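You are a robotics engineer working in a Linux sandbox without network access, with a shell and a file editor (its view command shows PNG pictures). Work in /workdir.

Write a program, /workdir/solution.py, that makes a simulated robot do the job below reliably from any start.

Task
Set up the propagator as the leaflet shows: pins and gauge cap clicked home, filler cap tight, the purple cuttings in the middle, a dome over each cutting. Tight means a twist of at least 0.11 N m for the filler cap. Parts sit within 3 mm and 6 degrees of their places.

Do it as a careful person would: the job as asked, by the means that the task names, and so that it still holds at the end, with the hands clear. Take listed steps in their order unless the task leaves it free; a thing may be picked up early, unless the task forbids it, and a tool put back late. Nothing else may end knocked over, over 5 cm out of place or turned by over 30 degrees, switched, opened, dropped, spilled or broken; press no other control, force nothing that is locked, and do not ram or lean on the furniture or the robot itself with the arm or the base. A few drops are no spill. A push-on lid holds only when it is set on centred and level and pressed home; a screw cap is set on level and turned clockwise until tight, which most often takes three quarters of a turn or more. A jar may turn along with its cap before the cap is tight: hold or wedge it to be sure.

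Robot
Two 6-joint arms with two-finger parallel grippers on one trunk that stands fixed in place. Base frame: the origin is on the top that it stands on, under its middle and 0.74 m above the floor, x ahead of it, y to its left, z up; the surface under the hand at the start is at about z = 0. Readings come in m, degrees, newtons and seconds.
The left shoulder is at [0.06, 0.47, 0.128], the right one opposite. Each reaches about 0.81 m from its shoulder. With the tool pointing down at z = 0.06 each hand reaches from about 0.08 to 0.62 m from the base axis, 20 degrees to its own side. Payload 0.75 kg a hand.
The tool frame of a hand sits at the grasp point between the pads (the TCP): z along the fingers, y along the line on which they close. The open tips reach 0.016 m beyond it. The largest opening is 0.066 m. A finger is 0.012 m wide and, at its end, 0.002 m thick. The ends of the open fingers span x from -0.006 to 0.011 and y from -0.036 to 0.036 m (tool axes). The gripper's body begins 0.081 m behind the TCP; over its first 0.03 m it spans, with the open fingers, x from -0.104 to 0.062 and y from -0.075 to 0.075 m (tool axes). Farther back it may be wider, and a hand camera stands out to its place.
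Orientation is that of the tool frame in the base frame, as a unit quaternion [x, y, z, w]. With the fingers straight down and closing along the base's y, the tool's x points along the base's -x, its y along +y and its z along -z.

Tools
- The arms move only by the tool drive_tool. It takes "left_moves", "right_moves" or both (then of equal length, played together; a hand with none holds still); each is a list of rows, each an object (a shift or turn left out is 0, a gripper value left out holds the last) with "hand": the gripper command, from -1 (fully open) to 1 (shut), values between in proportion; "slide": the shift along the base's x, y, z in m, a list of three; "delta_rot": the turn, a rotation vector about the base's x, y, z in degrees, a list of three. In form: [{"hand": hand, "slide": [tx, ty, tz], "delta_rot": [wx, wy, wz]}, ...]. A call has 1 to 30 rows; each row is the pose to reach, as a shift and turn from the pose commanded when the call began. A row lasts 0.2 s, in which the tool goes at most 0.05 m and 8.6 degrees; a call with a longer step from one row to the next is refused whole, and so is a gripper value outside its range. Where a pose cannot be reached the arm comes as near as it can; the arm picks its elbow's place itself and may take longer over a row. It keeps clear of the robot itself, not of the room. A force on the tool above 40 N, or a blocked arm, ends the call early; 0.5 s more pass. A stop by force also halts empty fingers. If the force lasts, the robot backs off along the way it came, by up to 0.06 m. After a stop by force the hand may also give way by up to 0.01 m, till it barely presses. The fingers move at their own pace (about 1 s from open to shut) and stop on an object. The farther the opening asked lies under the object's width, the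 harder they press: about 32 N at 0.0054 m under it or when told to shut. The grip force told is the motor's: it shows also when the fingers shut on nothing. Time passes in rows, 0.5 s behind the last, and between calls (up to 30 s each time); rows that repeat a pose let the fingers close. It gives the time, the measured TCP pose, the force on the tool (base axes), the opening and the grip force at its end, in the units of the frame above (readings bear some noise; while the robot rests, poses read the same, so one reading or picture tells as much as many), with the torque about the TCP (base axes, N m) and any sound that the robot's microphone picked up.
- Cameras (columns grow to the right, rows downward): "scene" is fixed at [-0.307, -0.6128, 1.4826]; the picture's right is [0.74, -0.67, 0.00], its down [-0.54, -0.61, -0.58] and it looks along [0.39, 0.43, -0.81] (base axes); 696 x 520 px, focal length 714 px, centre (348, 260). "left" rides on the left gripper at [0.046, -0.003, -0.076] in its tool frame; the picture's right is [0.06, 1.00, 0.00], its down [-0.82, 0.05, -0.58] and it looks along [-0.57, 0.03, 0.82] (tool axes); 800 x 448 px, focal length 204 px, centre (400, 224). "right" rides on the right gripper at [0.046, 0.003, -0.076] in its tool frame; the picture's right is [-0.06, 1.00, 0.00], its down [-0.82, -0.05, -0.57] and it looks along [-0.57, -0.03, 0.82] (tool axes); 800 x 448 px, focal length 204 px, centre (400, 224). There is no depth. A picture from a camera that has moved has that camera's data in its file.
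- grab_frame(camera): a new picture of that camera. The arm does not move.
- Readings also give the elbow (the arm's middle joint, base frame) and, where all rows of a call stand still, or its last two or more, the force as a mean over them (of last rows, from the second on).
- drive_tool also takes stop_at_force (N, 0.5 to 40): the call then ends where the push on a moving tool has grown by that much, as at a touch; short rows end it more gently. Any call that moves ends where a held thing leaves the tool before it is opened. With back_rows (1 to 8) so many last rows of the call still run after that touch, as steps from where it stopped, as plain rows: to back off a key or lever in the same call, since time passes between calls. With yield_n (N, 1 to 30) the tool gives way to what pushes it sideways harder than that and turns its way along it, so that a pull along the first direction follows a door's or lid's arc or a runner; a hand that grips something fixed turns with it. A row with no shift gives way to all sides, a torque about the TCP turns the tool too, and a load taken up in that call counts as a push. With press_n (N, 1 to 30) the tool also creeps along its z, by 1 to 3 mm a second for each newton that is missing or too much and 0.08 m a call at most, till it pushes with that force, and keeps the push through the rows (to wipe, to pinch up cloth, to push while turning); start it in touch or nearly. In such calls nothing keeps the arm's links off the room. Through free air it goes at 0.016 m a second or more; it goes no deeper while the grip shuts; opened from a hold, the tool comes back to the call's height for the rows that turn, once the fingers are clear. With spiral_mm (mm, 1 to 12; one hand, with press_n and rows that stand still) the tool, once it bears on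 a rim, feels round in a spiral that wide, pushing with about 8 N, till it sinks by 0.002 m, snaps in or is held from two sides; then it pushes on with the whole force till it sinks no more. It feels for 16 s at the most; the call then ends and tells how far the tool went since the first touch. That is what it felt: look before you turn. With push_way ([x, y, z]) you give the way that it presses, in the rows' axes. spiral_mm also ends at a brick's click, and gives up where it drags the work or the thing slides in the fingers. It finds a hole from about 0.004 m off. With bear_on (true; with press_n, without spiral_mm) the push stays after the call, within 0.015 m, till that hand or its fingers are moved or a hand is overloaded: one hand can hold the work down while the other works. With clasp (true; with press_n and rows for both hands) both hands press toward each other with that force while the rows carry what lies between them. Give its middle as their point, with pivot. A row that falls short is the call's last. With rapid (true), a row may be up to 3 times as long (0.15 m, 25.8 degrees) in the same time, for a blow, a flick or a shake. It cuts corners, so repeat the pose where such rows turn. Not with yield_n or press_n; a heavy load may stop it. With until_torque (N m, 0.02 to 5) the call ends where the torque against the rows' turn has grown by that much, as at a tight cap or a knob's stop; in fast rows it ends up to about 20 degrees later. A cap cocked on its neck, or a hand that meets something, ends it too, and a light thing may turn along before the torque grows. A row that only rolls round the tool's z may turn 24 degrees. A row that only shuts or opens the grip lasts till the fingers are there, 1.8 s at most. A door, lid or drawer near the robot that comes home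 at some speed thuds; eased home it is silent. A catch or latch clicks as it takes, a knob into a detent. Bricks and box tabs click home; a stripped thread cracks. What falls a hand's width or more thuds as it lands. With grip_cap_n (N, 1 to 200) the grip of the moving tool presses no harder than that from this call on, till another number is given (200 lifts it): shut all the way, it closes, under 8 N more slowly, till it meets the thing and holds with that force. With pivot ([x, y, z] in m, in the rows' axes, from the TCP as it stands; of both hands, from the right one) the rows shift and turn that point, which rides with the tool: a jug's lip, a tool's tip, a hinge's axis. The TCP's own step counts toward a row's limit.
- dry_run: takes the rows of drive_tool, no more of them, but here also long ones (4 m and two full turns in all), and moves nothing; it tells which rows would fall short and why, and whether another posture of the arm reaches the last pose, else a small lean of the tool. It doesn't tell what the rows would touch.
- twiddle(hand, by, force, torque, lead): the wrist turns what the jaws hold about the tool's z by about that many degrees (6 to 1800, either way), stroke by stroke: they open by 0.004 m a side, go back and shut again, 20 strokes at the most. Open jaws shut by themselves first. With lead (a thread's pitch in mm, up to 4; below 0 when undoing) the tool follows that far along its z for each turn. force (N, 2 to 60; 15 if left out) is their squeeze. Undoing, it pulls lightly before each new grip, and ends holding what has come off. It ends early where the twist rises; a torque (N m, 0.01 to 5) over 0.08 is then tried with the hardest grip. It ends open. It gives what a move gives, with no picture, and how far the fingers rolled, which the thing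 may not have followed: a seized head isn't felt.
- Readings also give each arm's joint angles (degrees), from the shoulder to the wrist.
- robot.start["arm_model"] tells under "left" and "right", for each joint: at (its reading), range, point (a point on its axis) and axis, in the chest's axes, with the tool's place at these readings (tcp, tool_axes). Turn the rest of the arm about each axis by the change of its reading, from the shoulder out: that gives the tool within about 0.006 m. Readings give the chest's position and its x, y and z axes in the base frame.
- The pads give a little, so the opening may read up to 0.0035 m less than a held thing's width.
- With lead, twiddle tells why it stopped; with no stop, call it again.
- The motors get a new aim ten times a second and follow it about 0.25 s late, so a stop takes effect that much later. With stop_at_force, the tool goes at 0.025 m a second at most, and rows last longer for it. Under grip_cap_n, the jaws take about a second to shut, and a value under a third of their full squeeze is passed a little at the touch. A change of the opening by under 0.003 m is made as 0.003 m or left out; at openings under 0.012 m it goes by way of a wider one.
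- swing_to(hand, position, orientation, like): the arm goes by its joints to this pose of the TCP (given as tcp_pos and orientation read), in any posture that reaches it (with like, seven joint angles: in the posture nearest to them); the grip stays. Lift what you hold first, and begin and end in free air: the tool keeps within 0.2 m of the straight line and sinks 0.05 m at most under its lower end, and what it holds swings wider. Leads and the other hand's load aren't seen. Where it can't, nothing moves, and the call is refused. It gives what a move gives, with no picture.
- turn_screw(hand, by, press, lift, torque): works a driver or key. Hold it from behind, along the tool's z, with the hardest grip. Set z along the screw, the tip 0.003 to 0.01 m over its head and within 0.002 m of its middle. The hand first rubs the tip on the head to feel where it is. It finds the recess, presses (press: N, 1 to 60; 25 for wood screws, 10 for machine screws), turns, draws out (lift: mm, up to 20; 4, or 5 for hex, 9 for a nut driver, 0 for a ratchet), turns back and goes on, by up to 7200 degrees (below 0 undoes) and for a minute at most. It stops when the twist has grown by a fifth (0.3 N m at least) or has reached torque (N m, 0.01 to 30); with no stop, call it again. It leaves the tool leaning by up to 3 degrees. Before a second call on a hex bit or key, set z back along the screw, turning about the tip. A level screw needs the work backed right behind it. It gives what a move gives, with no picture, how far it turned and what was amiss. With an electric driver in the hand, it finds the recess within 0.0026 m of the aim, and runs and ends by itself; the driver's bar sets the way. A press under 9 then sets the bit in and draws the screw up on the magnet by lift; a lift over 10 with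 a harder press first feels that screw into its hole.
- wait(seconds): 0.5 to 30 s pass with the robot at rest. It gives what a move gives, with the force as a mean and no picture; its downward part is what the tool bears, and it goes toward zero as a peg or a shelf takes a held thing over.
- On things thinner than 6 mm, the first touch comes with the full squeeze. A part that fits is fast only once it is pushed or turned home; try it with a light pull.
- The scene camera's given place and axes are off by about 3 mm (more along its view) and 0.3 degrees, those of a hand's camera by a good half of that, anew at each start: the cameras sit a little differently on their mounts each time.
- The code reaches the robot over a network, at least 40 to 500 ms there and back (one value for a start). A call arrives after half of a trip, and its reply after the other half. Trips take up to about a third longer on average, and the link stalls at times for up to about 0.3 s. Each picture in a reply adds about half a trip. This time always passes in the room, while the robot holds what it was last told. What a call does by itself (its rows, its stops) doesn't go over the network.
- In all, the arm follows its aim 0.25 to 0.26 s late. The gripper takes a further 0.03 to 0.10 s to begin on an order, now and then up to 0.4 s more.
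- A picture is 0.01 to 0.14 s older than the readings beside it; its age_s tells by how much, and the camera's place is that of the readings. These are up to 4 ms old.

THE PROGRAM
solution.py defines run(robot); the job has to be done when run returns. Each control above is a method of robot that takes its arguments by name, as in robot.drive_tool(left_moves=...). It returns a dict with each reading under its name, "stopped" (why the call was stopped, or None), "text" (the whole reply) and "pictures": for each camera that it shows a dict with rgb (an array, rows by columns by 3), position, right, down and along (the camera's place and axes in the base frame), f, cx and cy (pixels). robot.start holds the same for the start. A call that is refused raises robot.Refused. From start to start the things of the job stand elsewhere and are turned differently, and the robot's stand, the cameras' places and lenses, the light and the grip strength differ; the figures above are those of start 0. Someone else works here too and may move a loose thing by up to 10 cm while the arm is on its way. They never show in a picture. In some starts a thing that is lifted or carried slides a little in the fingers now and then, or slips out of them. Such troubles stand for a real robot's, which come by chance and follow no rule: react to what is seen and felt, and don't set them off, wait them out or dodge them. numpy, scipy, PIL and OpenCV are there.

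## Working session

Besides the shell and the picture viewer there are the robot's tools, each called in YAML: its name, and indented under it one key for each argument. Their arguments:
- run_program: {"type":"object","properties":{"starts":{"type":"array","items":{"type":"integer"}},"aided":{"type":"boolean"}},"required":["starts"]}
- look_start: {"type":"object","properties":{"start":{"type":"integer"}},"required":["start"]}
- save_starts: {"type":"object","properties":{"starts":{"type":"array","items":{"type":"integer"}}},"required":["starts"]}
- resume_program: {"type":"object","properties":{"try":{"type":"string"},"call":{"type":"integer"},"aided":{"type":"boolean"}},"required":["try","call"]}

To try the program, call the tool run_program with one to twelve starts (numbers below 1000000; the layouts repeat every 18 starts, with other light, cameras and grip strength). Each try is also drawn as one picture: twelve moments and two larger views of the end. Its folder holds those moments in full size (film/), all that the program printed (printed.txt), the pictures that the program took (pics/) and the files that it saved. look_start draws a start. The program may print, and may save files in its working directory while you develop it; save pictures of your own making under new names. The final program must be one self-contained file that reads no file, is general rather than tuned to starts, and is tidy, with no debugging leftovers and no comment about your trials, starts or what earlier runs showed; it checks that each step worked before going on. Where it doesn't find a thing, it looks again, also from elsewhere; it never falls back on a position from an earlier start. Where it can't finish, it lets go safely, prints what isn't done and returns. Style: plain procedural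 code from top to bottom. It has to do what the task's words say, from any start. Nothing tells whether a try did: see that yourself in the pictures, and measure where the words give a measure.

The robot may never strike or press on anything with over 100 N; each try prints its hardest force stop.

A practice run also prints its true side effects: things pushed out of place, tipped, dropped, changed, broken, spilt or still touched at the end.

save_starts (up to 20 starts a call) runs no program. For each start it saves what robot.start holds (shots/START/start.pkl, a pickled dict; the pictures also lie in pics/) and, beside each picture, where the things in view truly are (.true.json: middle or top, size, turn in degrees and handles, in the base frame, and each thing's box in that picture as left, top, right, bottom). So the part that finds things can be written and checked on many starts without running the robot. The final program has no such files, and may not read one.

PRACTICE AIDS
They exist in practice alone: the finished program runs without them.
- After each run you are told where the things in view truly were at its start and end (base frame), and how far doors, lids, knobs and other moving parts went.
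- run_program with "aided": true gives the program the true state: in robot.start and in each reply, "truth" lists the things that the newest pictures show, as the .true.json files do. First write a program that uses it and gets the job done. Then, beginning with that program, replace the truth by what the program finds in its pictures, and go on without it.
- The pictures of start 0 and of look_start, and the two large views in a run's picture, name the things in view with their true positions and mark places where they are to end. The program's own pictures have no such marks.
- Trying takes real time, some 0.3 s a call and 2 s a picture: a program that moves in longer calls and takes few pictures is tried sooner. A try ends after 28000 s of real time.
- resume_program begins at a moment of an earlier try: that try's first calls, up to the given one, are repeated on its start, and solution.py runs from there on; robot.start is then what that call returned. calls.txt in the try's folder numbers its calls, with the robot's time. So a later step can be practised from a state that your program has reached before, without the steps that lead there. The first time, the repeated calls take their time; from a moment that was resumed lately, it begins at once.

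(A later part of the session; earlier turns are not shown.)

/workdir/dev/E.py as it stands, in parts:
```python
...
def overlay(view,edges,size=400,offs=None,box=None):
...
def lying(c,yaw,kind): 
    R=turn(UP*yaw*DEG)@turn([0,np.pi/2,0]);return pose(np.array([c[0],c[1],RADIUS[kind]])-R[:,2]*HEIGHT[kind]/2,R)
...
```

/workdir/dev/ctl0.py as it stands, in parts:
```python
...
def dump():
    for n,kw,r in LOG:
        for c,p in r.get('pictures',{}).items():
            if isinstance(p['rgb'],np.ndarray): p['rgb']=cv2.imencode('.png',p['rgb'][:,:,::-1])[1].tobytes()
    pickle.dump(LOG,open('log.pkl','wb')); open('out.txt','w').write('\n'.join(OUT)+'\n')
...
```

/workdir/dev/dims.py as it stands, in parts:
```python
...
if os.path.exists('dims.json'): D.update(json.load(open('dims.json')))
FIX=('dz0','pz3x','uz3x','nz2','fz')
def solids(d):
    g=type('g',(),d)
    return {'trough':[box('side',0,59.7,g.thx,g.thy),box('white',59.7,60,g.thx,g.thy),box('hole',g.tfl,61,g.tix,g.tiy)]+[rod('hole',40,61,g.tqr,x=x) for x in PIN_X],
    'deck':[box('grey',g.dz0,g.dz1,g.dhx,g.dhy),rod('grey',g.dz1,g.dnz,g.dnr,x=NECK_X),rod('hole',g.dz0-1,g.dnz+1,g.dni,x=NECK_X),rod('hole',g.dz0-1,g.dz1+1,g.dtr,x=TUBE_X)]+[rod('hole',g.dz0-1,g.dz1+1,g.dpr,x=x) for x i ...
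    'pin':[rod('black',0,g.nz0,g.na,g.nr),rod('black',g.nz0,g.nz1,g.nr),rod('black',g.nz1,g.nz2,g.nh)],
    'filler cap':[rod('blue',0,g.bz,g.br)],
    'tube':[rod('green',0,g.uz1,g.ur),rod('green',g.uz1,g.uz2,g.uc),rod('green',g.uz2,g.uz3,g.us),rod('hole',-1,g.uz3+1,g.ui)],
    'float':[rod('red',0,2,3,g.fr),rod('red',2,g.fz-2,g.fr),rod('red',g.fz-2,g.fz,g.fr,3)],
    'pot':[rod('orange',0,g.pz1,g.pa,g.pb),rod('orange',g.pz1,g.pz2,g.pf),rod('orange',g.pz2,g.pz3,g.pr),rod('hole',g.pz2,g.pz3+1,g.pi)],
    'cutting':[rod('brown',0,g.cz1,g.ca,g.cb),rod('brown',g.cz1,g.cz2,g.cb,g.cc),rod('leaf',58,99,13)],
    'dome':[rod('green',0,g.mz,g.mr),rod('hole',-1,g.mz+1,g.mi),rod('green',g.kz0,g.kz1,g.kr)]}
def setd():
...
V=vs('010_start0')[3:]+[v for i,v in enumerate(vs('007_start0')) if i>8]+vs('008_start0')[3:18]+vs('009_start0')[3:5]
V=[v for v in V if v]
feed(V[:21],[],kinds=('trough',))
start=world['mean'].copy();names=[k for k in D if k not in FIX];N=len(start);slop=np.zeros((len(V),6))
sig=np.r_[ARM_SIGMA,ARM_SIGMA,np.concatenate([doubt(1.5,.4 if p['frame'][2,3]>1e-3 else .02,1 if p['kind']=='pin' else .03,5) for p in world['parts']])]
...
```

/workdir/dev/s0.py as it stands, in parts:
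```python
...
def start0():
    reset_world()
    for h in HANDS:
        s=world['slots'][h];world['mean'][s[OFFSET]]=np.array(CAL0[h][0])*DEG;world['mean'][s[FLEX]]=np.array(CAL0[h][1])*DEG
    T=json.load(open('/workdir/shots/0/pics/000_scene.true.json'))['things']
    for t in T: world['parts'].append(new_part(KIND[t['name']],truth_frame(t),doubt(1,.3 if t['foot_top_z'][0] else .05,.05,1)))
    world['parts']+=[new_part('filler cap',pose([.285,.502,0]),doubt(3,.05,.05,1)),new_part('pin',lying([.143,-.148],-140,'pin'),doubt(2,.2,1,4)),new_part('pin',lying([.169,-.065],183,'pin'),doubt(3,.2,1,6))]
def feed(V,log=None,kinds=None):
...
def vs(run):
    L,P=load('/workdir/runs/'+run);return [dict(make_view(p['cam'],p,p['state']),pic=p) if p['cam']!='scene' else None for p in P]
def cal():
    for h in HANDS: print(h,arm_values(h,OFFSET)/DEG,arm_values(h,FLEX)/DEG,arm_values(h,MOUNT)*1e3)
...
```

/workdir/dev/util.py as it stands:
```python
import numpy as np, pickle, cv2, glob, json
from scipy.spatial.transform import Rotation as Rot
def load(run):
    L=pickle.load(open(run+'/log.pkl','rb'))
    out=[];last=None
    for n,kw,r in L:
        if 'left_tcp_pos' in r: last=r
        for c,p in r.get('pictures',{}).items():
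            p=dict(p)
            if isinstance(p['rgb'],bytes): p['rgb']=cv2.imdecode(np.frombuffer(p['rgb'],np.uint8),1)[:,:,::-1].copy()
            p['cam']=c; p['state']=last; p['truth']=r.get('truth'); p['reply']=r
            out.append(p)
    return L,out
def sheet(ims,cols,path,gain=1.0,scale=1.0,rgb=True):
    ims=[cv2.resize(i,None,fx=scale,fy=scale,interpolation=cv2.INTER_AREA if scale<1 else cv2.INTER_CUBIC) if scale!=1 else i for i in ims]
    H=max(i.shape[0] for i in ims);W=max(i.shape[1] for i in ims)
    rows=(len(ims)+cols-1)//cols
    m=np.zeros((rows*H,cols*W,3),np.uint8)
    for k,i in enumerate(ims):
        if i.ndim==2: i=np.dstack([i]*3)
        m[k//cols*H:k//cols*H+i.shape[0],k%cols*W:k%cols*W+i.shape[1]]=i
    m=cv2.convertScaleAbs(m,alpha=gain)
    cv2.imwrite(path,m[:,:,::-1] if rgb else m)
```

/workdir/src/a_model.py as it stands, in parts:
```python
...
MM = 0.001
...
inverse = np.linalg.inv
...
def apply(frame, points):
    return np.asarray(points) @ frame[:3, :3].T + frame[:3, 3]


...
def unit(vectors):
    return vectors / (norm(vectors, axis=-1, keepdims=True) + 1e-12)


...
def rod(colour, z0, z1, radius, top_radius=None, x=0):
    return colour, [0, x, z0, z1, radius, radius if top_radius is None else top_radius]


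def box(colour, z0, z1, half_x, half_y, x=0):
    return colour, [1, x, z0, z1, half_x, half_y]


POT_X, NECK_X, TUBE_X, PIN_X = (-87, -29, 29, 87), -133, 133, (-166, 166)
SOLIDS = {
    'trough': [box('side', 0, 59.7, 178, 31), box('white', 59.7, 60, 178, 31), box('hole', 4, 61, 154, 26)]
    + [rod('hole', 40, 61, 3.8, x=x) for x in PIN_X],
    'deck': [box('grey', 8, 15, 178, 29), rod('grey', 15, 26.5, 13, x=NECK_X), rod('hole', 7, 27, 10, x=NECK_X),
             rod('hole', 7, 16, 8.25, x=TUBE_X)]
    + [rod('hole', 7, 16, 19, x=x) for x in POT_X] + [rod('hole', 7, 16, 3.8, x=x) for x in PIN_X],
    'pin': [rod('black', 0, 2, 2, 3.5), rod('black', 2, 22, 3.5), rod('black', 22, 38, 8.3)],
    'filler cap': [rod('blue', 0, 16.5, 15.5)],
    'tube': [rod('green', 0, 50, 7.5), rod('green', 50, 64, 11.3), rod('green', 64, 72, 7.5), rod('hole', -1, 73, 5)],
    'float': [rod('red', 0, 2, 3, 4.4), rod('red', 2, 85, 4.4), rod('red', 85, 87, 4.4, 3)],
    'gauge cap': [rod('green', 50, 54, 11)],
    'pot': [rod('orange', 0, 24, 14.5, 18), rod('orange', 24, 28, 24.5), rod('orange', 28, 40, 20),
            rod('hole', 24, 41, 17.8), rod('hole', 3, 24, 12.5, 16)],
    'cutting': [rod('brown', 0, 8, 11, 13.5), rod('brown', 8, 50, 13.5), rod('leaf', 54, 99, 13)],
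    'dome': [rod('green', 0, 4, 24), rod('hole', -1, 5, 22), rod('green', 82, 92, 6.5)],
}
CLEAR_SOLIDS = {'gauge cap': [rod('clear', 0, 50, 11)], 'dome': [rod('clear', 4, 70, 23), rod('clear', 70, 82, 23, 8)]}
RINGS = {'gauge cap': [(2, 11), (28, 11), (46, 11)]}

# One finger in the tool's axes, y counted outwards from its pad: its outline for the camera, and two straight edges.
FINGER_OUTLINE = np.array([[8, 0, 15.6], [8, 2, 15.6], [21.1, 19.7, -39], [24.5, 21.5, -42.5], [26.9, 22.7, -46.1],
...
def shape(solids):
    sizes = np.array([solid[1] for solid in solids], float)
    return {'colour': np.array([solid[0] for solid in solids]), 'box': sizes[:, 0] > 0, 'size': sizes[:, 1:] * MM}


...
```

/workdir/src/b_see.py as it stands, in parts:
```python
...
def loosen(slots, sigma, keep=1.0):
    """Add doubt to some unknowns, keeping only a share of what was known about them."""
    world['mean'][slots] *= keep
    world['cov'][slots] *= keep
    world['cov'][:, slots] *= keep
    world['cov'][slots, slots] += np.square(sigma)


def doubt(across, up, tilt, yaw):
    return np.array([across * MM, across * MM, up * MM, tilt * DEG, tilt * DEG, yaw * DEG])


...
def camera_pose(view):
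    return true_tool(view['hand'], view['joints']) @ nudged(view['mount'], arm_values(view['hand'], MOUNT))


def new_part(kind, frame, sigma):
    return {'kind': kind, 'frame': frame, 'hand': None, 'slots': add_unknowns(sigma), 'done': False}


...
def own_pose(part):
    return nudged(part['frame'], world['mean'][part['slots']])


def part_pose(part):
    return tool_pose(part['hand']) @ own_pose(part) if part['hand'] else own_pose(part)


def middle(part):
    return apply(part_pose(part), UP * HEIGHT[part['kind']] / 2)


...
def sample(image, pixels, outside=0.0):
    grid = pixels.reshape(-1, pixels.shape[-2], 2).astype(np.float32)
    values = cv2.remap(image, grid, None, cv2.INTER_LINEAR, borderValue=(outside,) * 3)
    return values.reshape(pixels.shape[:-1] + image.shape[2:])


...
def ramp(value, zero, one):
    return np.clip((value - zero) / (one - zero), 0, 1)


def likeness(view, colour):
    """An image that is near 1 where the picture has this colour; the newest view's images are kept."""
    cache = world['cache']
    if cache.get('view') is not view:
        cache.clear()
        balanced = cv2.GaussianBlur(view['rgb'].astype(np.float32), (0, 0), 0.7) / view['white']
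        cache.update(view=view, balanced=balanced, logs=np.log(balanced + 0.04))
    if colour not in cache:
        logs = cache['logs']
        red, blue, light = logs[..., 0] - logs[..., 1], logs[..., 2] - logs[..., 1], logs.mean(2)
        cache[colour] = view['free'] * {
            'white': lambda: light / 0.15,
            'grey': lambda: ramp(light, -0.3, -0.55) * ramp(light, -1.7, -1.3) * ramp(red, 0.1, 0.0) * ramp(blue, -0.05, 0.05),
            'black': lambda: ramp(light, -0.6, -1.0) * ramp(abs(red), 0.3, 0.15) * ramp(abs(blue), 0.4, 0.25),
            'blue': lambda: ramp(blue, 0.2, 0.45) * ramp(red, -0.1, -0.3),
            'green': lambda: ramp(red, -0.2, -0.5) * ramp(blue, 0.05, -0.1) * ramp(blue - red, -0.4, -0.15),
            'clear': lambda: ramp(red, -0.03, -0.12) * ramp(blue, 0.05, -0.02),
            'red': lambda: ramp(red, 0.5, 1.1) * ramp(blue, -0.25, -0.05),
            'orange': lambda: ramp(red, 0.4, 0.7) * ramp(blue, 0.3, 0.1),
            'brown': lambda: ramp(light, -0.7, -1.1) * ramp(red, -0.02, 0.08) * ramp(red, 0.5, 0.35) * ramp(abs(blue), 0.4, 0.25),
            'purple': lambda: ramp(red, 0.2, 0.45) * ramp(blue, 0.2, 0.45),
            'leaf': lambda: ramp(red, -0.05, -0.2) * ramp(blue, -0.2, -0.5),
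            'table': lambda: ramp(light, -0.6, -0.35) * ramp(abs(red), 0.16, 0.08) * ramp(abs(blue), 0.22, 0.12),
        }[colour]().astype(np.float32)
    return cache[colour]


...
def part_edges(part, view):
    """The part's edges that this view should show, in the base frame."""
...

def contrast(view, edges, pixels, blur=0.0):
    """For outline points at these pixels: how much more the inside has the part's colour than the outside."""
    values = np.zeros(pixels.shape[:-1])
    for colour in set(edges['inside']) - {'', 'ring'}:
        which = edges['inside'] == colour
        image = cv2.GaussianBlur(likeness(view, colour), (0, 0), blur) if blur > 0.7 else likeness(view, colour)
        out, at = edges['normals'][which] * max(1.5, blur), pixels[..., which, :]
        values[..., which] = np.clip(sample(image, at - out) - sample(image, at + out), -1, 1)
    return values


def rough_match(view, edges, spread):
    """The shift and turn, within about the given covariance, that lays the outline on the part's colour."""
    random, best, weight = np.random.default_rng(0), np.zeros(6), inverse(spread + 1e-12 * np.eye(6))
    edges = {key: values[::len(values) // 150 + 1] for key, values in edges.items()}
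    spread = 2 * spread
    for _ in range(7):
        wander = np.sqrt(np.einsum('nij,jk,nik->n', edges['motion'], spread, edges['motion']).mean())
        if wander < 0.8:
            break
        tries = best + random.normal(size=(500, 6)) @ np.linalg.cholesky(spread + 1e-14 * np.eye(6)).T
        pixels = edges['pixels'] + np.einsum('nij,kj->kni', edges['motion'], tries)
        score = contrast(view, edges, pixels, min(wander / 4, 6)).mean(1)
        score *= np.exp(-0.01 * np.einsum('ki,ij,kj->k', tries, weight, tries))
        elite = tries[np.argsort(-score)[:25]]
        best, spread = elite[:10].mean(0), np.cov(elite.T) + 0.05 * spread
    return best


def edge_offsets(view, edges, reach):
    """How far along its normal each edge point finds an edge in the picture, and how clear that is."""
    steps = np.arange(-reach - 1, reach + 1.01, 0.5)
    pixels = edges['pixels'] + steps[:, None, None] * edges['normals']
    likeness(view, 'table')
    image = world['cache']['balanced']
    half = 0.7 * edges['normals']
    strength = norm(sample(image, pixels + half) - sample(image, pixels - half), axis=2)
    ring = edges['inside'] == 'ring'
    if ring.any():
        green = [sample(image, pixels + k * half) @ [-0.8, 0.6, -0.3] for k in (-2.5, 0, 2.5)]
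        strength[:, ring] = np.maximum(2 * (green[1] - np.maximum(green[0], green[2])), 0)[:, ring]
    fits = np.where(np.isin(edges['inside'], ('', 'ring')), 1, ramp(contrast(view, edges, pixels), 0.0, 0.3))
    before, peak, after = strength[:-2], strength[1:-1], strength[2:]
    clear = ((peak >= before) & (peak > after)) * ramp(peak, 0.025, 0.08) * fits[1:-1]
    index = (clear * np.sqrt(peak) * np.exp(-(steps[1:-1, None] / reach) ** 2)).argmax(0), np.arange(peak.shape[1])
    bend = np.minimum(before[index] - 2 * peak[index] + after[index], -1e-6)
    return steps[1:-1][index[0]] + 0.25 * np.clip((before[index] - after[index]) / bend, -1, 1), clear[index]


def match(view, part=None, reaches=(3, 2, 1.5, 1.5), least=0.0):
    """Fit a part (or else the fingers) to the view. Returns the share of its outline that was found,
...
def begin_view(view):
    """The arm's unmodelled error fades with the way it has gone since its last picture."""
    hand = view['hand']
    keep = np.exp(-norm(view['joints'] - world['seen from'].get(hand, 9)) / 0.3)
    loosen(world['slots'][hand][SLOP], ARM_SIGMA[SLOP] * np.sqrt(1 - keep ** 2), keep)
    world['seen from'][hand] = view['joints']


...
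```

```bash
cd /workdir/dev; python - <<'EOF'
s=open('dims.py').read()
s=s.replace("feed(V[:21],[],kinds=('trough',))","""feed(V[:21],[],kinds=('none',))
for h,o,f in (('left',[0.11,-.51,-.19,-.81,-.68,.28],[0,0,.17,-.04,-.1,0]),('right',[-.53,.15,-.2,1.06,1.22,1.02],[0,0,-.04,0,-.04,0])):
    s=world['slots'][h];world['mean'][s[OFFSET]]=np.array(o)*DEG;world['mean'][s[FLEX]]=np.array(f)*DEG
if os.path.exists('dims.pkl'): world['mean']=pickle.load(open('dims.pkl','rb'))[0]""").replace("slop=np.zeros((len(V),6))","slop=pickle.load(open('dims.pkl','rb'))[1] if os.path.exists('dims.pkl') else np.zeros((len(V),6))")
open('dims.py','w').write(s)
EOF
rm -f dims.json dims.pkl; export OPENBLAS_NUM_THREADS=1; time python dims.py "[5,5,4,4,3,3,2,2,1.5,1.5]" | tail -9
```

```text
7 {'pot': 0.55, 'float': 0.29, 'pin': 0.6, 'tube': 0.61, 'dome': 0.22, 'trough': 0.93, 'deck': 0.63, 'cutting': 0.45, 'filler cap': 0.78} [0.24 0.19 0.35 0.09 0.09 0.07]
8 {'pot': 0.56, 'float': 0.29, 'pin': 0.62, 'tube': 0.62, 'dome': 0.22, 'trough': 0.93, 'deck': 0.63, 'cutting': 0.45, 'filler cap': 0.78} [0.23 0.18 0.33 0.08 0.07 0.07]
9 {'pot': 0.57, 'float': 0.29, 'pin': 0.63, 'tube': 0.6, 'dome': 0.21, 'trough': 0.93, 'deck': 0.63, 'cutting': 0.45, 'filler cap': 0.78} [0.21 0.18 0.32 0.08 0.06 0.06]
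dz1=15.71(0.04) dhx=177.72(0.05) dhy=28.94(0.02) dnr=11.40(0.04) dnz=26.73(0.06) dni=9.31(0.06) dtr=8.16(0.07) dpr=19.22(0.01) dqr=3.60(0.04) thx=177.76(0.06) thy=30.78(0.03) tix=155.12(0.05) tiy=26.02(0.03) tqr=3.81(0.04) tfl=4.00(0.50) pa=14.09(0.06) pb=18.38(0.15) pz1=25.67(0.06) pf=24.28(0.02) pz2=28.46(0.05) pr=19.25(0.02) pz3=39.80(0.05) pi=16.81(0.02) ca=11.07(0.04) cb=14.25(0.03) cz1=15.94(0.13) cc=14.78(0.02) cz2=48.72(0.10) mr=23.65(0.03) mz=5.89(0.06) mi=23.62(0.04) kz0=81.87(0.05) kz1=91.09(0.05) kr=6.74(0.01) ur=7.54(0.02) uz1=51.91(0.10) uc=11.23(0.02) uz2=63.84(0.09) us=7.59(0.02) uz3=71.80(0.08) ui=4.95(0.03) fr=4.16(0.02) br=15.52(0.02) bz=16.56(0.05) na=0.13(0.10) nz0=2.59(0.06) nr=3.35(0.01) nz1=22.87(0.05) nh=8.14(0.02)
left [ 0.07  0.   -0.26 -0.77 -0.45  0.25] [ 0.   -0.02  0.05  0.44  0.19  0.  ] [-0.62  1.3   1.95  0.01  3.11  0.95]
right [-0.77 -0.24  0.22  1.14  1.13  0.91] [ 0.    0.02 -0.08  0.09 -0.02  0.  ] [ 1.23 -0.71  0.7  -1.25 -2.51  1.45]
[[ 1.03  0.65 -0.04  1.98  0.95  0.07  1.16  1.51 -0.77  1.9   1.12 -0.12  2.37  0.19 -0.84 -0.85 -0.77  0.2  -1.32]
 [-0.7  -0.38  0.27 -1.14 -1.75 -1.72 -0.28 -2.08 -1.54 -1.55 -2.12 -2.09 -2.12 -1.23 -1.57 -1.58  0.9   1.29 -1.93]
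 [-0.03 -0.01 -0.01 -0.49  0.01 -0.    0.   -0.    0.   -0.41  0.01  0.01  0.02 -0.    0.   -0.16  0.01  0.65 -0.02]]
real	1m7.728s
user	1m7.162s
sys	0m0.280s
```

```bash
cd /workdir/dev; cat >> dims.py <<'EOF'
ims=[]
for k in sys.argv[2:]:
    c=[]
    for i,v in enumerate(V):
        world['mean'][world['slots'][v['hand']][SLOP]]=slop[i]
        for p in world['parts']:
            if p['kind']==k and norm(middle(p)-camera_pose(v)[:3,3])<.2:
                e=part_edges(p,v)
                if len(e['pixels'])>30: c.append((-len(e['pixels']),i,e))
    c.sort(key=lambda x:x[:2])
    for n,i,e in c[:5:2]: im=overlay(V[i],e,440);cv2.putText(im,'%s %d'%(k,i),(3,14),0,.5,(255,0,0));ims.append(im)
if ims: sheet(ims,4,'../v/a.png')
EOF
export OPENBLAS_NUM_THREADS=1; python dims.py "[2]" pot float pin dome >/dev/null
```

```text
(no output)
```

View /workdir/v/a.png

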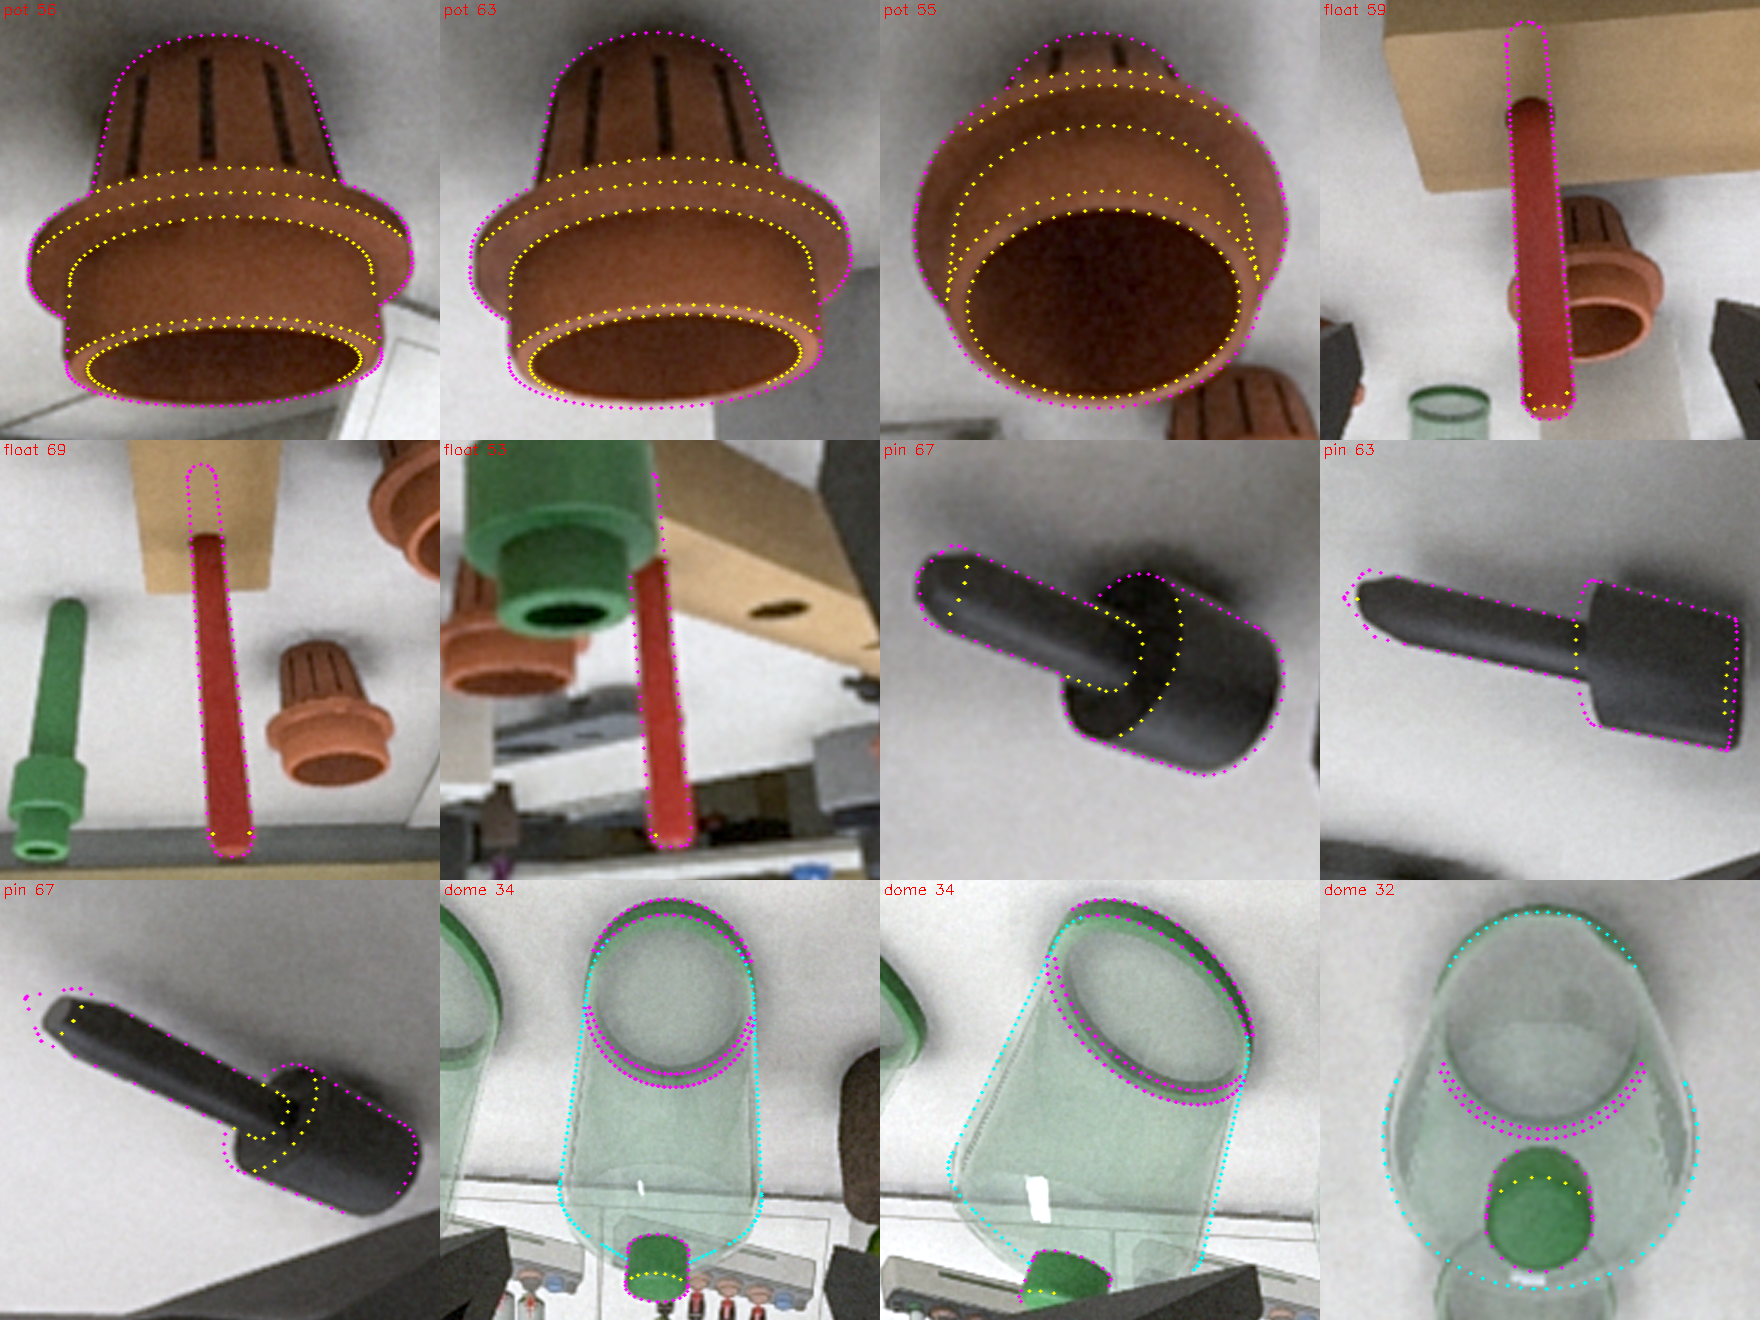

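```bash
cd /workdir/dev; python - <<'EOF'
import json
d=json.load(open('dims.json'));d.update(na=2.2,nz0=4,nz1=21.5,nz2=36.5,mi=21.6,mz=5,mr=23.8);json.dump(d,open('dims.json','w'))
s=open('dims.py').read()
s=s.replace("'nz2','fz')","'fz','mi')").replace("'dome':[rod('green',0,g.mz","'dome':[rod('rim',0,g.mz")
open('dims.py','w').write(s)
s=open('../src/b_see.py').read()
s=s.replace("""            'clear': lambda""","""            'rim': lambda: (-red - 0.5 * light) / 0.3,
            'clear': lambda""")
open('../src/b_see.py','w').write(s)
EOF
export OPENBLAS_NUM_THREADS=1; python dims.py "[4,4,3,3,2,2,1.5,1.5]" pin dome cutting deck | tail -7
```

```text
7 {'pot': 0.58, 'float': 0.29, 'pin': 0.8, 'tube': 0.61, 'dome': 0.4, 'trough': 0.94, 'deck': 0.63, 'cutting': 0.46, 'filler cap': 0.77} [0.16 0.18 0.3  0.07 0.06 0.05]
dz1=15.71(0.04) dhx=177.79(0.05) dhy=28.96(0.02) dnr=11.27(0.04) dnz=26.73(0.06) dni=9.29(0.06) dtr=8.14(0.07) dpr=19.23(0.01) dqr=3.63(0.04) thx=177.87(0.05) thy=30.83(0.03) tix=155.12(0.05) tiy=26.03(0.03) tqr=3.79(0.04) tfl=4.00(0.50) pa=13.85(0.06) pb=19.15(0.11) pz1=25.96(0.05) pf=24.26(0.02) pz2=28.78(0.05) pr=19.27(0.02) pz3=40.08(0.05) pi=16.82(0.02) ca=10.95(0.04) cb=14.24(0.02) cz1=15.70(0.12) cc=14.78(0.02) cz2=48.47(0.09) mr=23.64(0.02) mz=5.95(0.04) kz0=82.22(0.05) kz1=91.47(0.04) kr=6.74(0.02) ur=7.54(0.02) uz1=52.04(0.10) uc=11.24(0.02) uz2=64.08(0.08) us=7.65(0.02) uz3=71.95(0.08) ui=5.00(0.03) fr=4.16(0.02) br=15.55(0.02) bz=16.50(0.05) na=2.04(0.05) nz0=2.91(0.08) nr=3.38(0.01) nz1=21.85(0.05) nh=8.17(0.02) nz2=36.78(0.06)
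left [ 0.01  0.03 -0.2  -0.73 -0.42  0.18] [ 0.   -0.02  0.02  0.46  0.27  0.  ] [-0.58  1.37  2.01  0.42  2.46  1.44]
right [-0.79 -0.32  0.17  1.14  1.1   0.91] [ 0.    0.02 -0.05  0.08  0.04  0.  ] [ 1.3  -0.71  0.69 -1.55 -3.38  1.63]
[[ 1.04  0.61  0.    2.04  0.96 -0.08  1.17  1.48 -0.9   2.02  1.1  -0.27  2.44  0.12 -1.07 -0.97 -0.65 -0.58 -2.88]
 [-1.06 -0.65  0.15 -1.26 -2.01 -1.98 -0.4  -2.33 -1.82 -1.72 -2.47 -2.37 -2.47 -1.62 -1.81 -1.85  0.87  0.6  -2.52]
 [-0.01 -0.01 -0.01 -0.39  0.    0.    0.    0.    0.   -0.27  0.01  0.01  0.02 -0.02  0.    0.06  0.    0.65  0.5 ]]
```

View /workdir/v/a.png

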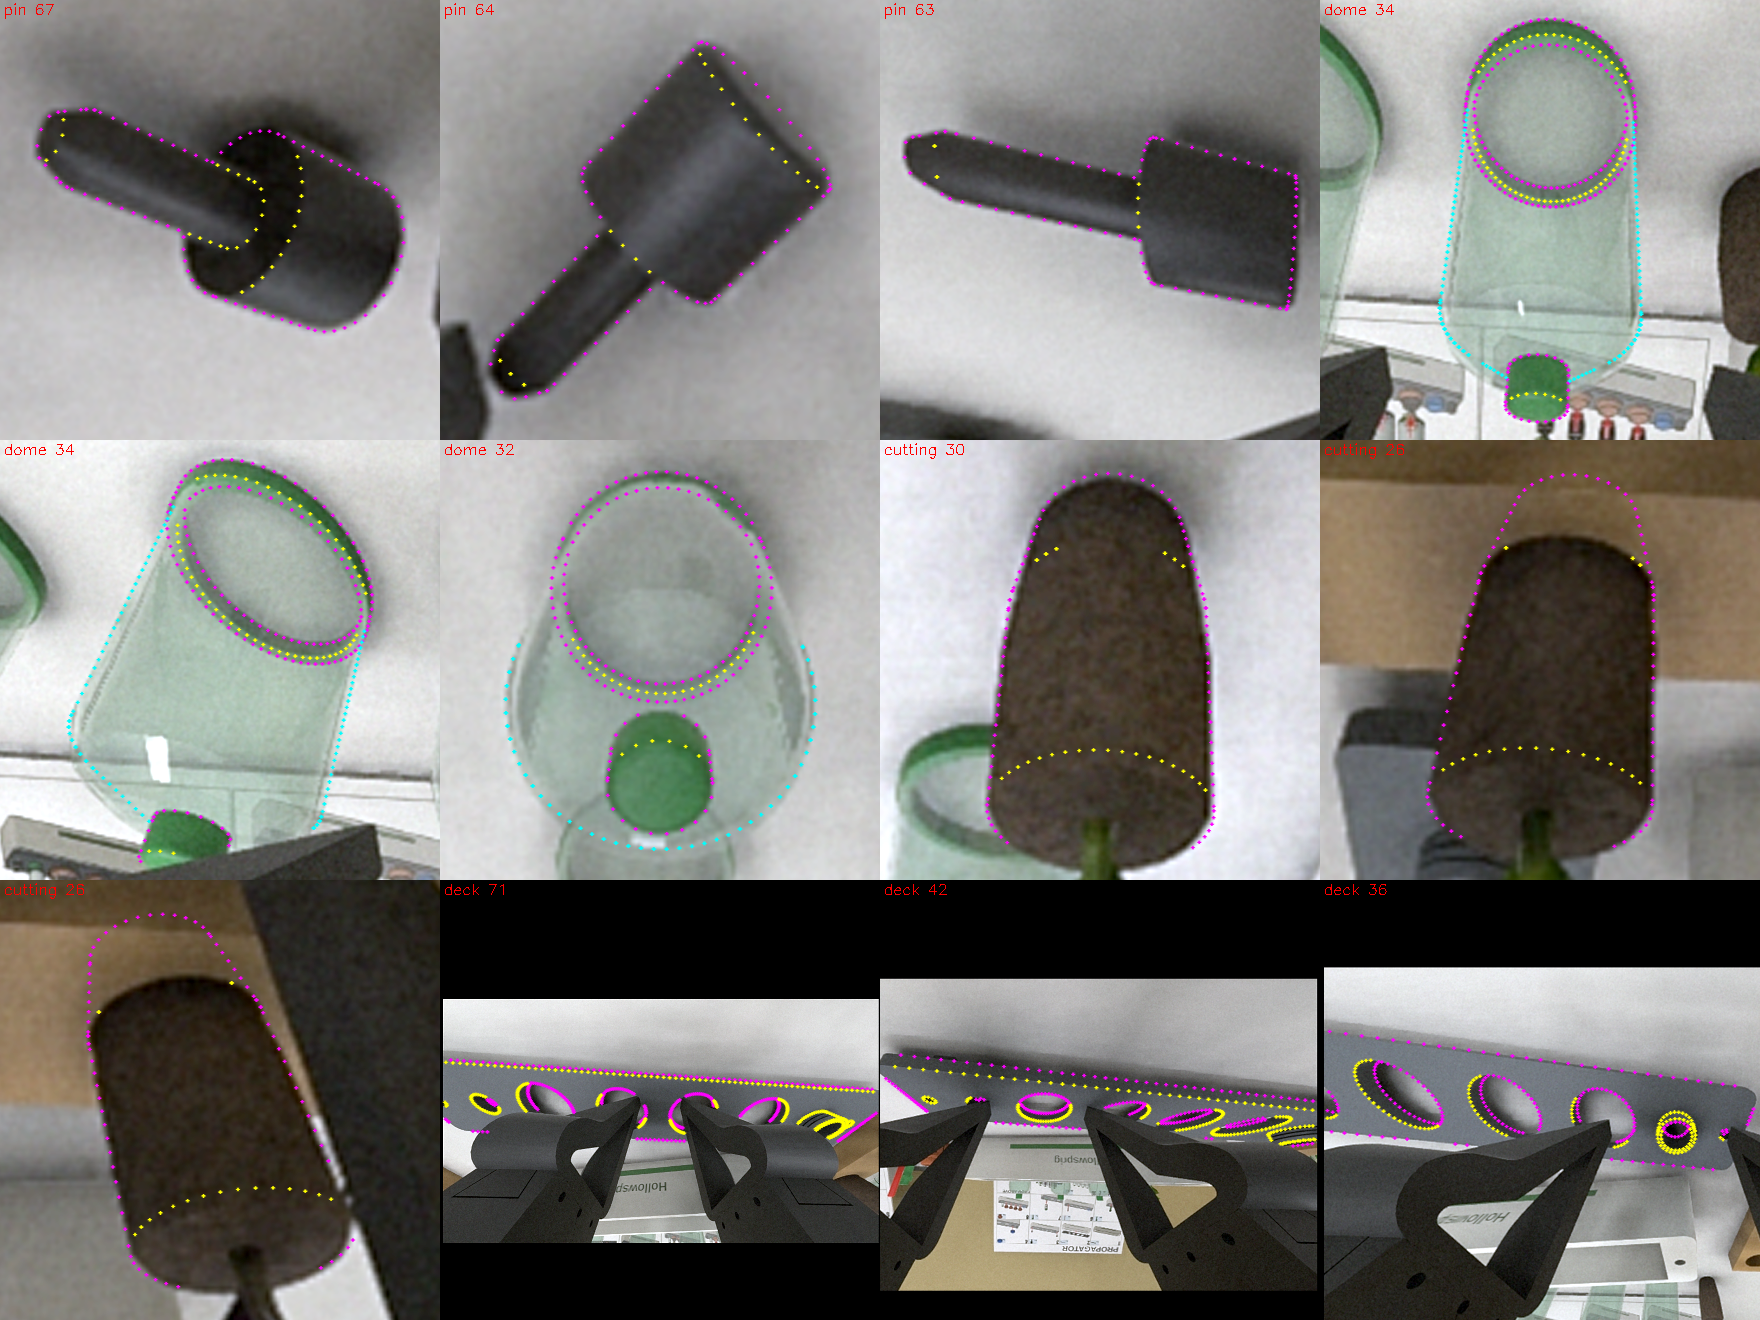

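```bash
cd /workdir/src; python - <<'EOF'
s=open('a_model.py').read()
i=s.index('SOLIDS = {');j=s.index('# One finger')
s=s[:i]+'''SOLIDS = {
    'trough': [box('side', 0, 59.7, 177.9, 30.9), box('white', 59.7, 60, 177.9, 30.9), box('hole', 4, 61, 155.1, 26)]
    + [rod('hole', 40, 61, 3.8, x=x) for x in PIN_X],
    'deck': [box('grey', 8, 15.8, 177.9, 29), rod('grey', 15.8, 26.7, 11.3, x=NECK_X), rod('hole', 7, 27.7, 9.3, x=NECK_X),
             rod('hole', 7, 16.8, 8.15, x=TUBE_X)]
    + [rod('hole', 7, 16.8, 19.25, x=x) for x in POT_X] + [rod('hole', 7, 16.8, 3.65, x=x) for x in PIN_X],
    'pin': [rod('black', 0, 3, 2, 3.4), rod('black', 3, 22, 3.4), rod('black', 22, 36.9, 8.2)],
    'filler cap': [rod('blue', 0, 16.5, 15.55)],
    'tube': [rod('green', 0, 52, 7.55), rod('green', 52, 64, 11.25), rod('green', 64, 72, 7.65), rod('hole', -1, 73, 5)],
    'float': [rod('red', 0, 2, 3, 4.2), rod('red', 2, 85, 4.2), rod('red', 85, 87, 4.2, 3)],
    'gauge cap': [rod('green', 50, 54, 11)],
    'pot': [rod('orange', 0, 26, 13.9, 19), rod('orange', 26, 28.8, 24.3), rod('orange', 28.8, 40, 19.3),
            rod('hole', 28, 41, 16.8)],
    'cutting': [rod('brown', 0, 16, 11, 14.25), rod('brown', 16, 49, 14.25, 14.8), rod('leaf', 58, 99, 13)],
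    'dome': [rod('rim', 0, 5.9, 23.65), rod('hole', -1, 6.9, 21.6), rod('green', 82.2, 91.6, 6.75)],
}
CLEAR_SOLIDS = {'gauge cap': [rod('clear', 0, 50, 11)], 'dome': [rod('clear', 6, 70, 23), rod('clear', 70, 82, 23, 8)]}
RINGS = {'gauge cap': [(2, 11), (28, 11), (46, 11)]}

'''+s[j:]
open('a_model.py','w').write(s)
EOF
cd ../dev
cat > t4.py <<'EOF'
from s0 import *
start0();feed(vs('010_start0')[3:],[]);cal()
Q=vs('007_start0');feed(Q[14:33],[]);cal()
ims=[]
for i in (10,11,12,13):
    v=Q[i];begin_view(v);C=camera_pose(v)
    K=np.array([[v['f'],0,v['centre'][0]],[0,v['f'],v['centre'][1]],[0,0,1]]);S=6000
    H=K@C[:3,:3].T@np.column_stack([[1/S,0,0],[0,-1/S,0],np.array([.31,.58,.011])-C[:3,3]])
    if i==10: p=new_part('gauge cap',lying([.357,.539],195,'gauge cap'),doubt(6,.2,.3,10))
    loosen(p['slots'],doubt(1,0,0,2))
    s=match(v,p);print(s,middle(p)*1e3,part_pose(p)[:3,2]);ims.append(overlay(v,part_edges(p,v),480))
sheet(ims,4,'../v/a.png')
EOF
python t4.py
```

```text
left [ 0.26 -0.41 -0.47 -0.89 -0.44  0.37] [ 0.    0.01  0.17  0.07 -0.21  0.  ] [-0.53  1.19  2.03 -1.79  2.28  0.93]
right [-0.75 -0.07 -0.32  1.12  1.08  0.63] [ 0.   -0.02  0.09 -0.09 -0.32  0.  ] [ 1.2  -0.27  0.3   0.4  -1.56  4.92]
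left [ 0.1  -0.07 -0.14 -0.78 -0.42  0.24] [ 0.   -0.01  0.02  0.55  0.31  0.  ] [-0.52  1.29  2.02 -0.68  2.07  1.18]
right [-0.8  -0.22 -0.12  1.1   0.95  0.59] [ 0.   -0.01  0.08 -0.1  -0.31  0.  ] [ 1.2  -0.27  0.3   0.43 -1.58  4.93]
0.1272891679221707 [355.94 532.79  11.  ] [-0.97 -0.26  0.  ]
0.2180290391273157 [358.03 531.96  11.05] [-0.97 -0.25  0.  ]
0.0 [358.45 532.27  11.04] [-0.97 -0.24  0.  ]
0.027421485748555928 [354.79 535.74  11.06] [-0.98 -0.19  0.  ]
```

View /workdir/v/a.png

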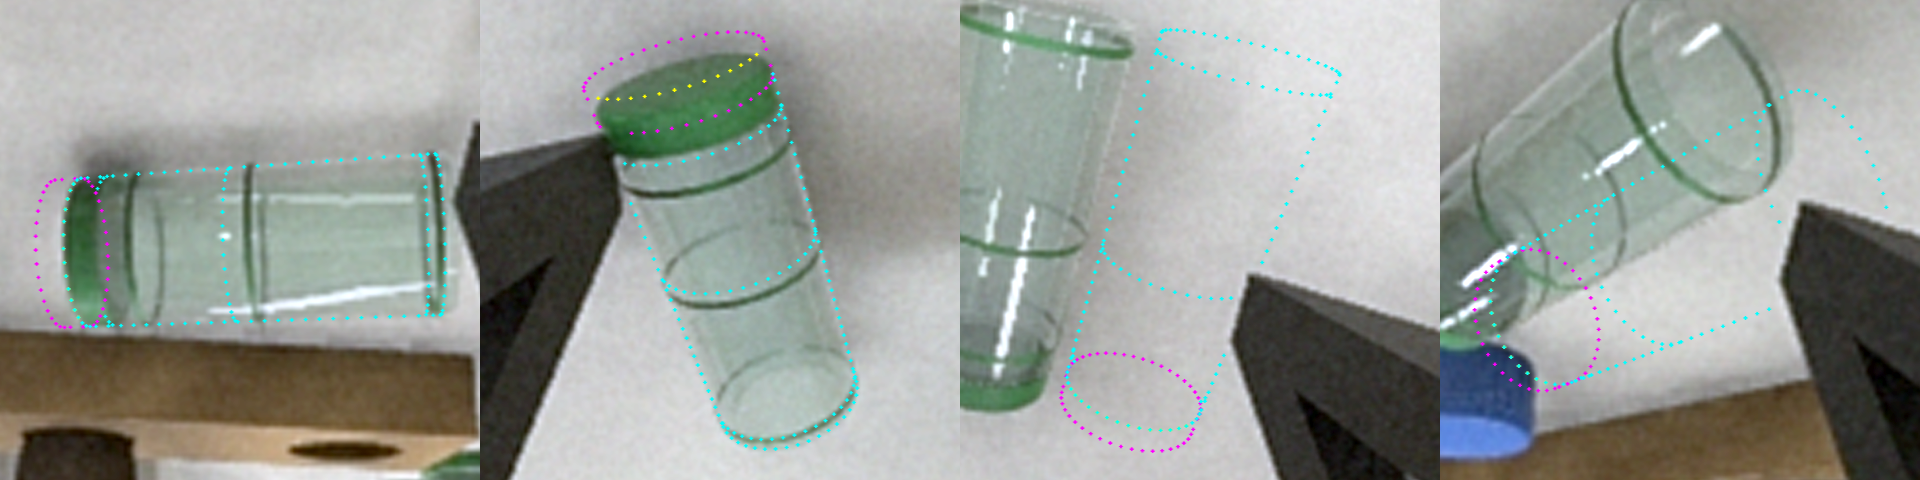

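```bash
cd /workdir/src; sed -i "s/'gauge cap': \[rod('green', 50, 54, 11)\]/'gauge cap': [rod('green', 48, 52, 11)]/; s/rod('clear', 0, 50, 11)/rod('clear', 0, 48, 11)/; s/\[(2, 11), (28, 11), (46, 11)\]/[(2, 11), (27.5, 11), (43.5, 11)]/" a_model.py; cd ../dev; python - <<'EOF'
s=open('t4.py').read()
s=s.replace("    loosen(","    if i==12: p=new_part('gauge cap',lying([.352,.555],193,'gauge cap'),doubt(6,.2,.3,10))\n    loosen(").replace(";cal()","")
s=s.replace("sheet(ims","""    e=part_edges(p,v);o,c=edge_offsets(v,e,2);X=apply(inverse(own_pose(p)),e['points']);a=np.einsum('ni,nij,j->n',e['normals'],e['motion'][:,:,:3],own_pose(p)[:3,2]);r=np.einsum('ni,nij,nj->n',e['normals'],e['motion'][:,:,:3],unit(X*[1,1,0])@own_pose(p)[:3,:3].T)
    for z in (0,2,27.5,43.5,48,52):
        m=(abs(X[:,2]-z*MM)<1e-6)&(c>.5)
        if m.sum()>8: print('  ',z,m.sum(),np.linalg.lstsq(np.c_[a,r][m],o[m])[0]*1e3,end='')
    print()
sheet(ims""")
open('t4.py','w').write(s)
EOF
python t4.py
```

```text
0.1053442795779191 [354.83 531.04  10.84] [-0.97 -0.25 -0.  ]
   48 48 [ 0.04 -0.1 ]
0.7894359926030654 [360.14 532.11  10.94] [-0.97 -0.23  0.01]
   0 19 [1.61 0.33]   2 15 [ 0.2  -0.18]   27.5 15 [-0.55 -0.12]   43.5 17 [0.06 0.31]   48 17 [-0.11 -0.25]   52 15 [-0.02  0.06]
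0.08569382178656598 [349.64 555.65  10.66] [-0.97 -0.23 -0.  ]
   48 44 [ 0.22 -0.26]
0.052491152329454706 [349.79 555.36  10.71] [-0.97 -0.25 -0.  ]
   48 36 [-0.49  0.28]
```

View /workdir/v/a.png

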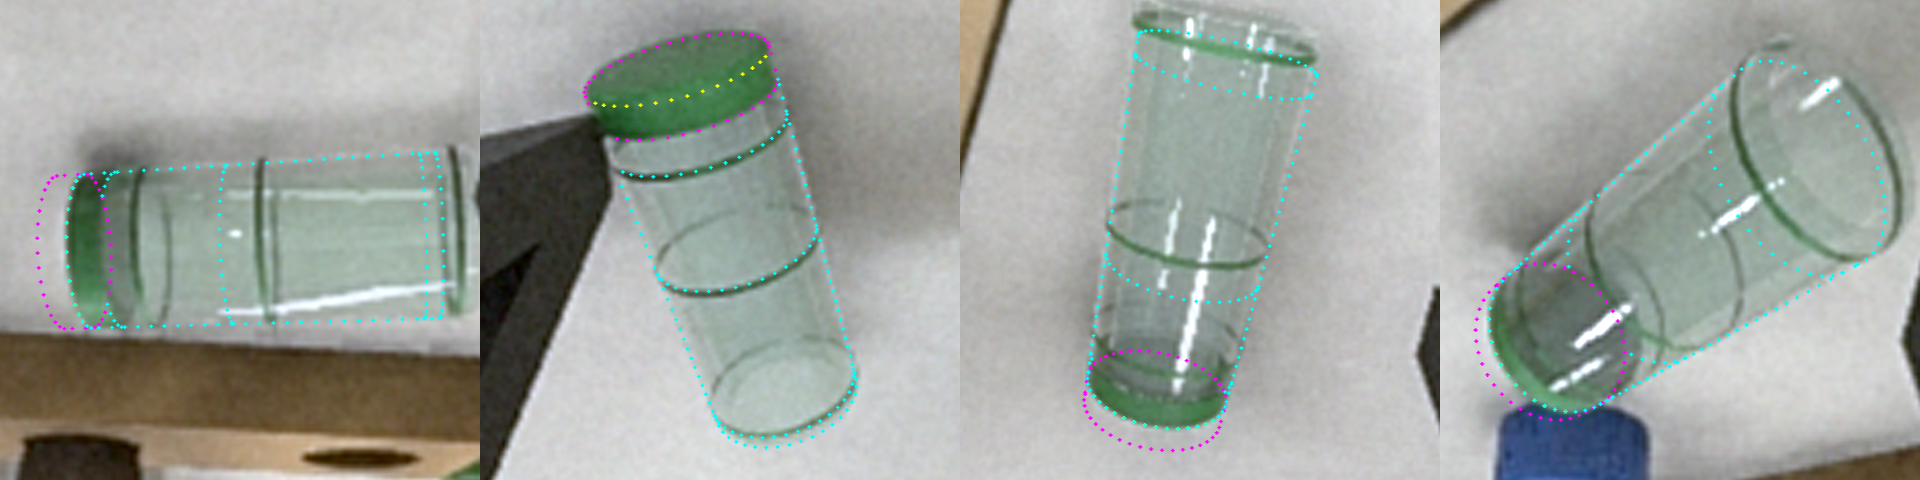

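```bash
cd /workdir/src; sed -i "s/rod('clear', 0, 48, 11)/rod('clear', 0, 51, 10.85)/; s/\[(2, 11), (27.5, 11), (43.5, 11)\]/[(2, 11), (27, 11), (43.5, 11)]/" a_model.py; python - <<'EOF'
s=open('b_see.py').read()
i=s.index('def contrast');j=s.index('def rough_match')
s=s[:i]+'''def contrast(view, edges, pixels, blur=0.0):
    """For outline points at these pixels: how much more the inside has the part's colour than the outside."""
    values = np.zeros(pixels.shape[:-1])
    for colour in set(edges['inside']) - {''}:
        which, image = edges['inside'] == colour, likeness(view, 'rim' if colour == 'ring' else colour)
        if blur > 0.7:
            image = cv2.GaussianBlur(image, (0, 0), blur)
        out, at = edges['normals'][which] * max(1.5, blur), pixels[..., which, :]
        if colour == 'ring':
            value = sample(image, at) - (sample(image, at - 1.3 * out) + sample(image, at + 1.3 * out)) / 2
        else:
            value = sample(image, at - out) - sample(image, at + out)
        values[..., which] = value
    return values


'''+s[j:]
s=s.replace("score = contrast(view, edges, pixels, min(wander / 4, 6)).mean(1)","score = np.clip(contrast(view, edges, pixels, min(wander / 4, 6)), -1, 1).mean(1)")
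i=s.index("    ring = edges['inside'] == 'ring'");j=s.index("    before, peak, after")
s=s[:i]+'''    coloured = contrast(view, edges, pixels)
    strength = np.where(edges['inside'] == 'ring', np.maximum(0.3 * coloured, 0), strength)
    fits = np.where(edges['inside'] == '', 1, ramp(coloured, 0.0, 0.3))
'''+s[j:]
open('b_see.py','w').write(s)
EOF
cd ../dev; python t4.py
```

```text
0.6609657405009691 [359.23 530.87  10.71] [-0.97 -0.25 -0.  ]
   0 10 [-0.17 -1.01]   2 17 [ 0.06 -0.7 ]   43.5 11 [ 0.06 -0.11]   48 17 [-0.29  0.17]   52 15 [ 0.82 -0.38]
0.7902650322543029 [360.69 532.05  10.68] [-0.97 -0.24  0.  ]
   0 20 [1.64 0.54]   2 16 [ 0.15 -0.07]   43.5 17 [-0.21 -0.15]   48 16 [-0.08 -0.18]   52 16 [0.07 0.16]
0.6934869425055135 [353.35 556.66  10.51] [-0.97 -0.24 -0.01]
   0 12 [-0.06 -0.85]   2 20 [ 0.11 -0.19]   48 10 [ 0.37 -0.72]   52 21 [ 0.21 -0.2 ]
0.5618314319881388 [353.57 556.15  10.59] [-0.97 -0.26 -0.01]
   0 15 [ 0.12 -0.09]   2 18 [-0.02  0.03]   48 19 [ 0.42 -0.28]   52 16 [0.44 0.03]
```

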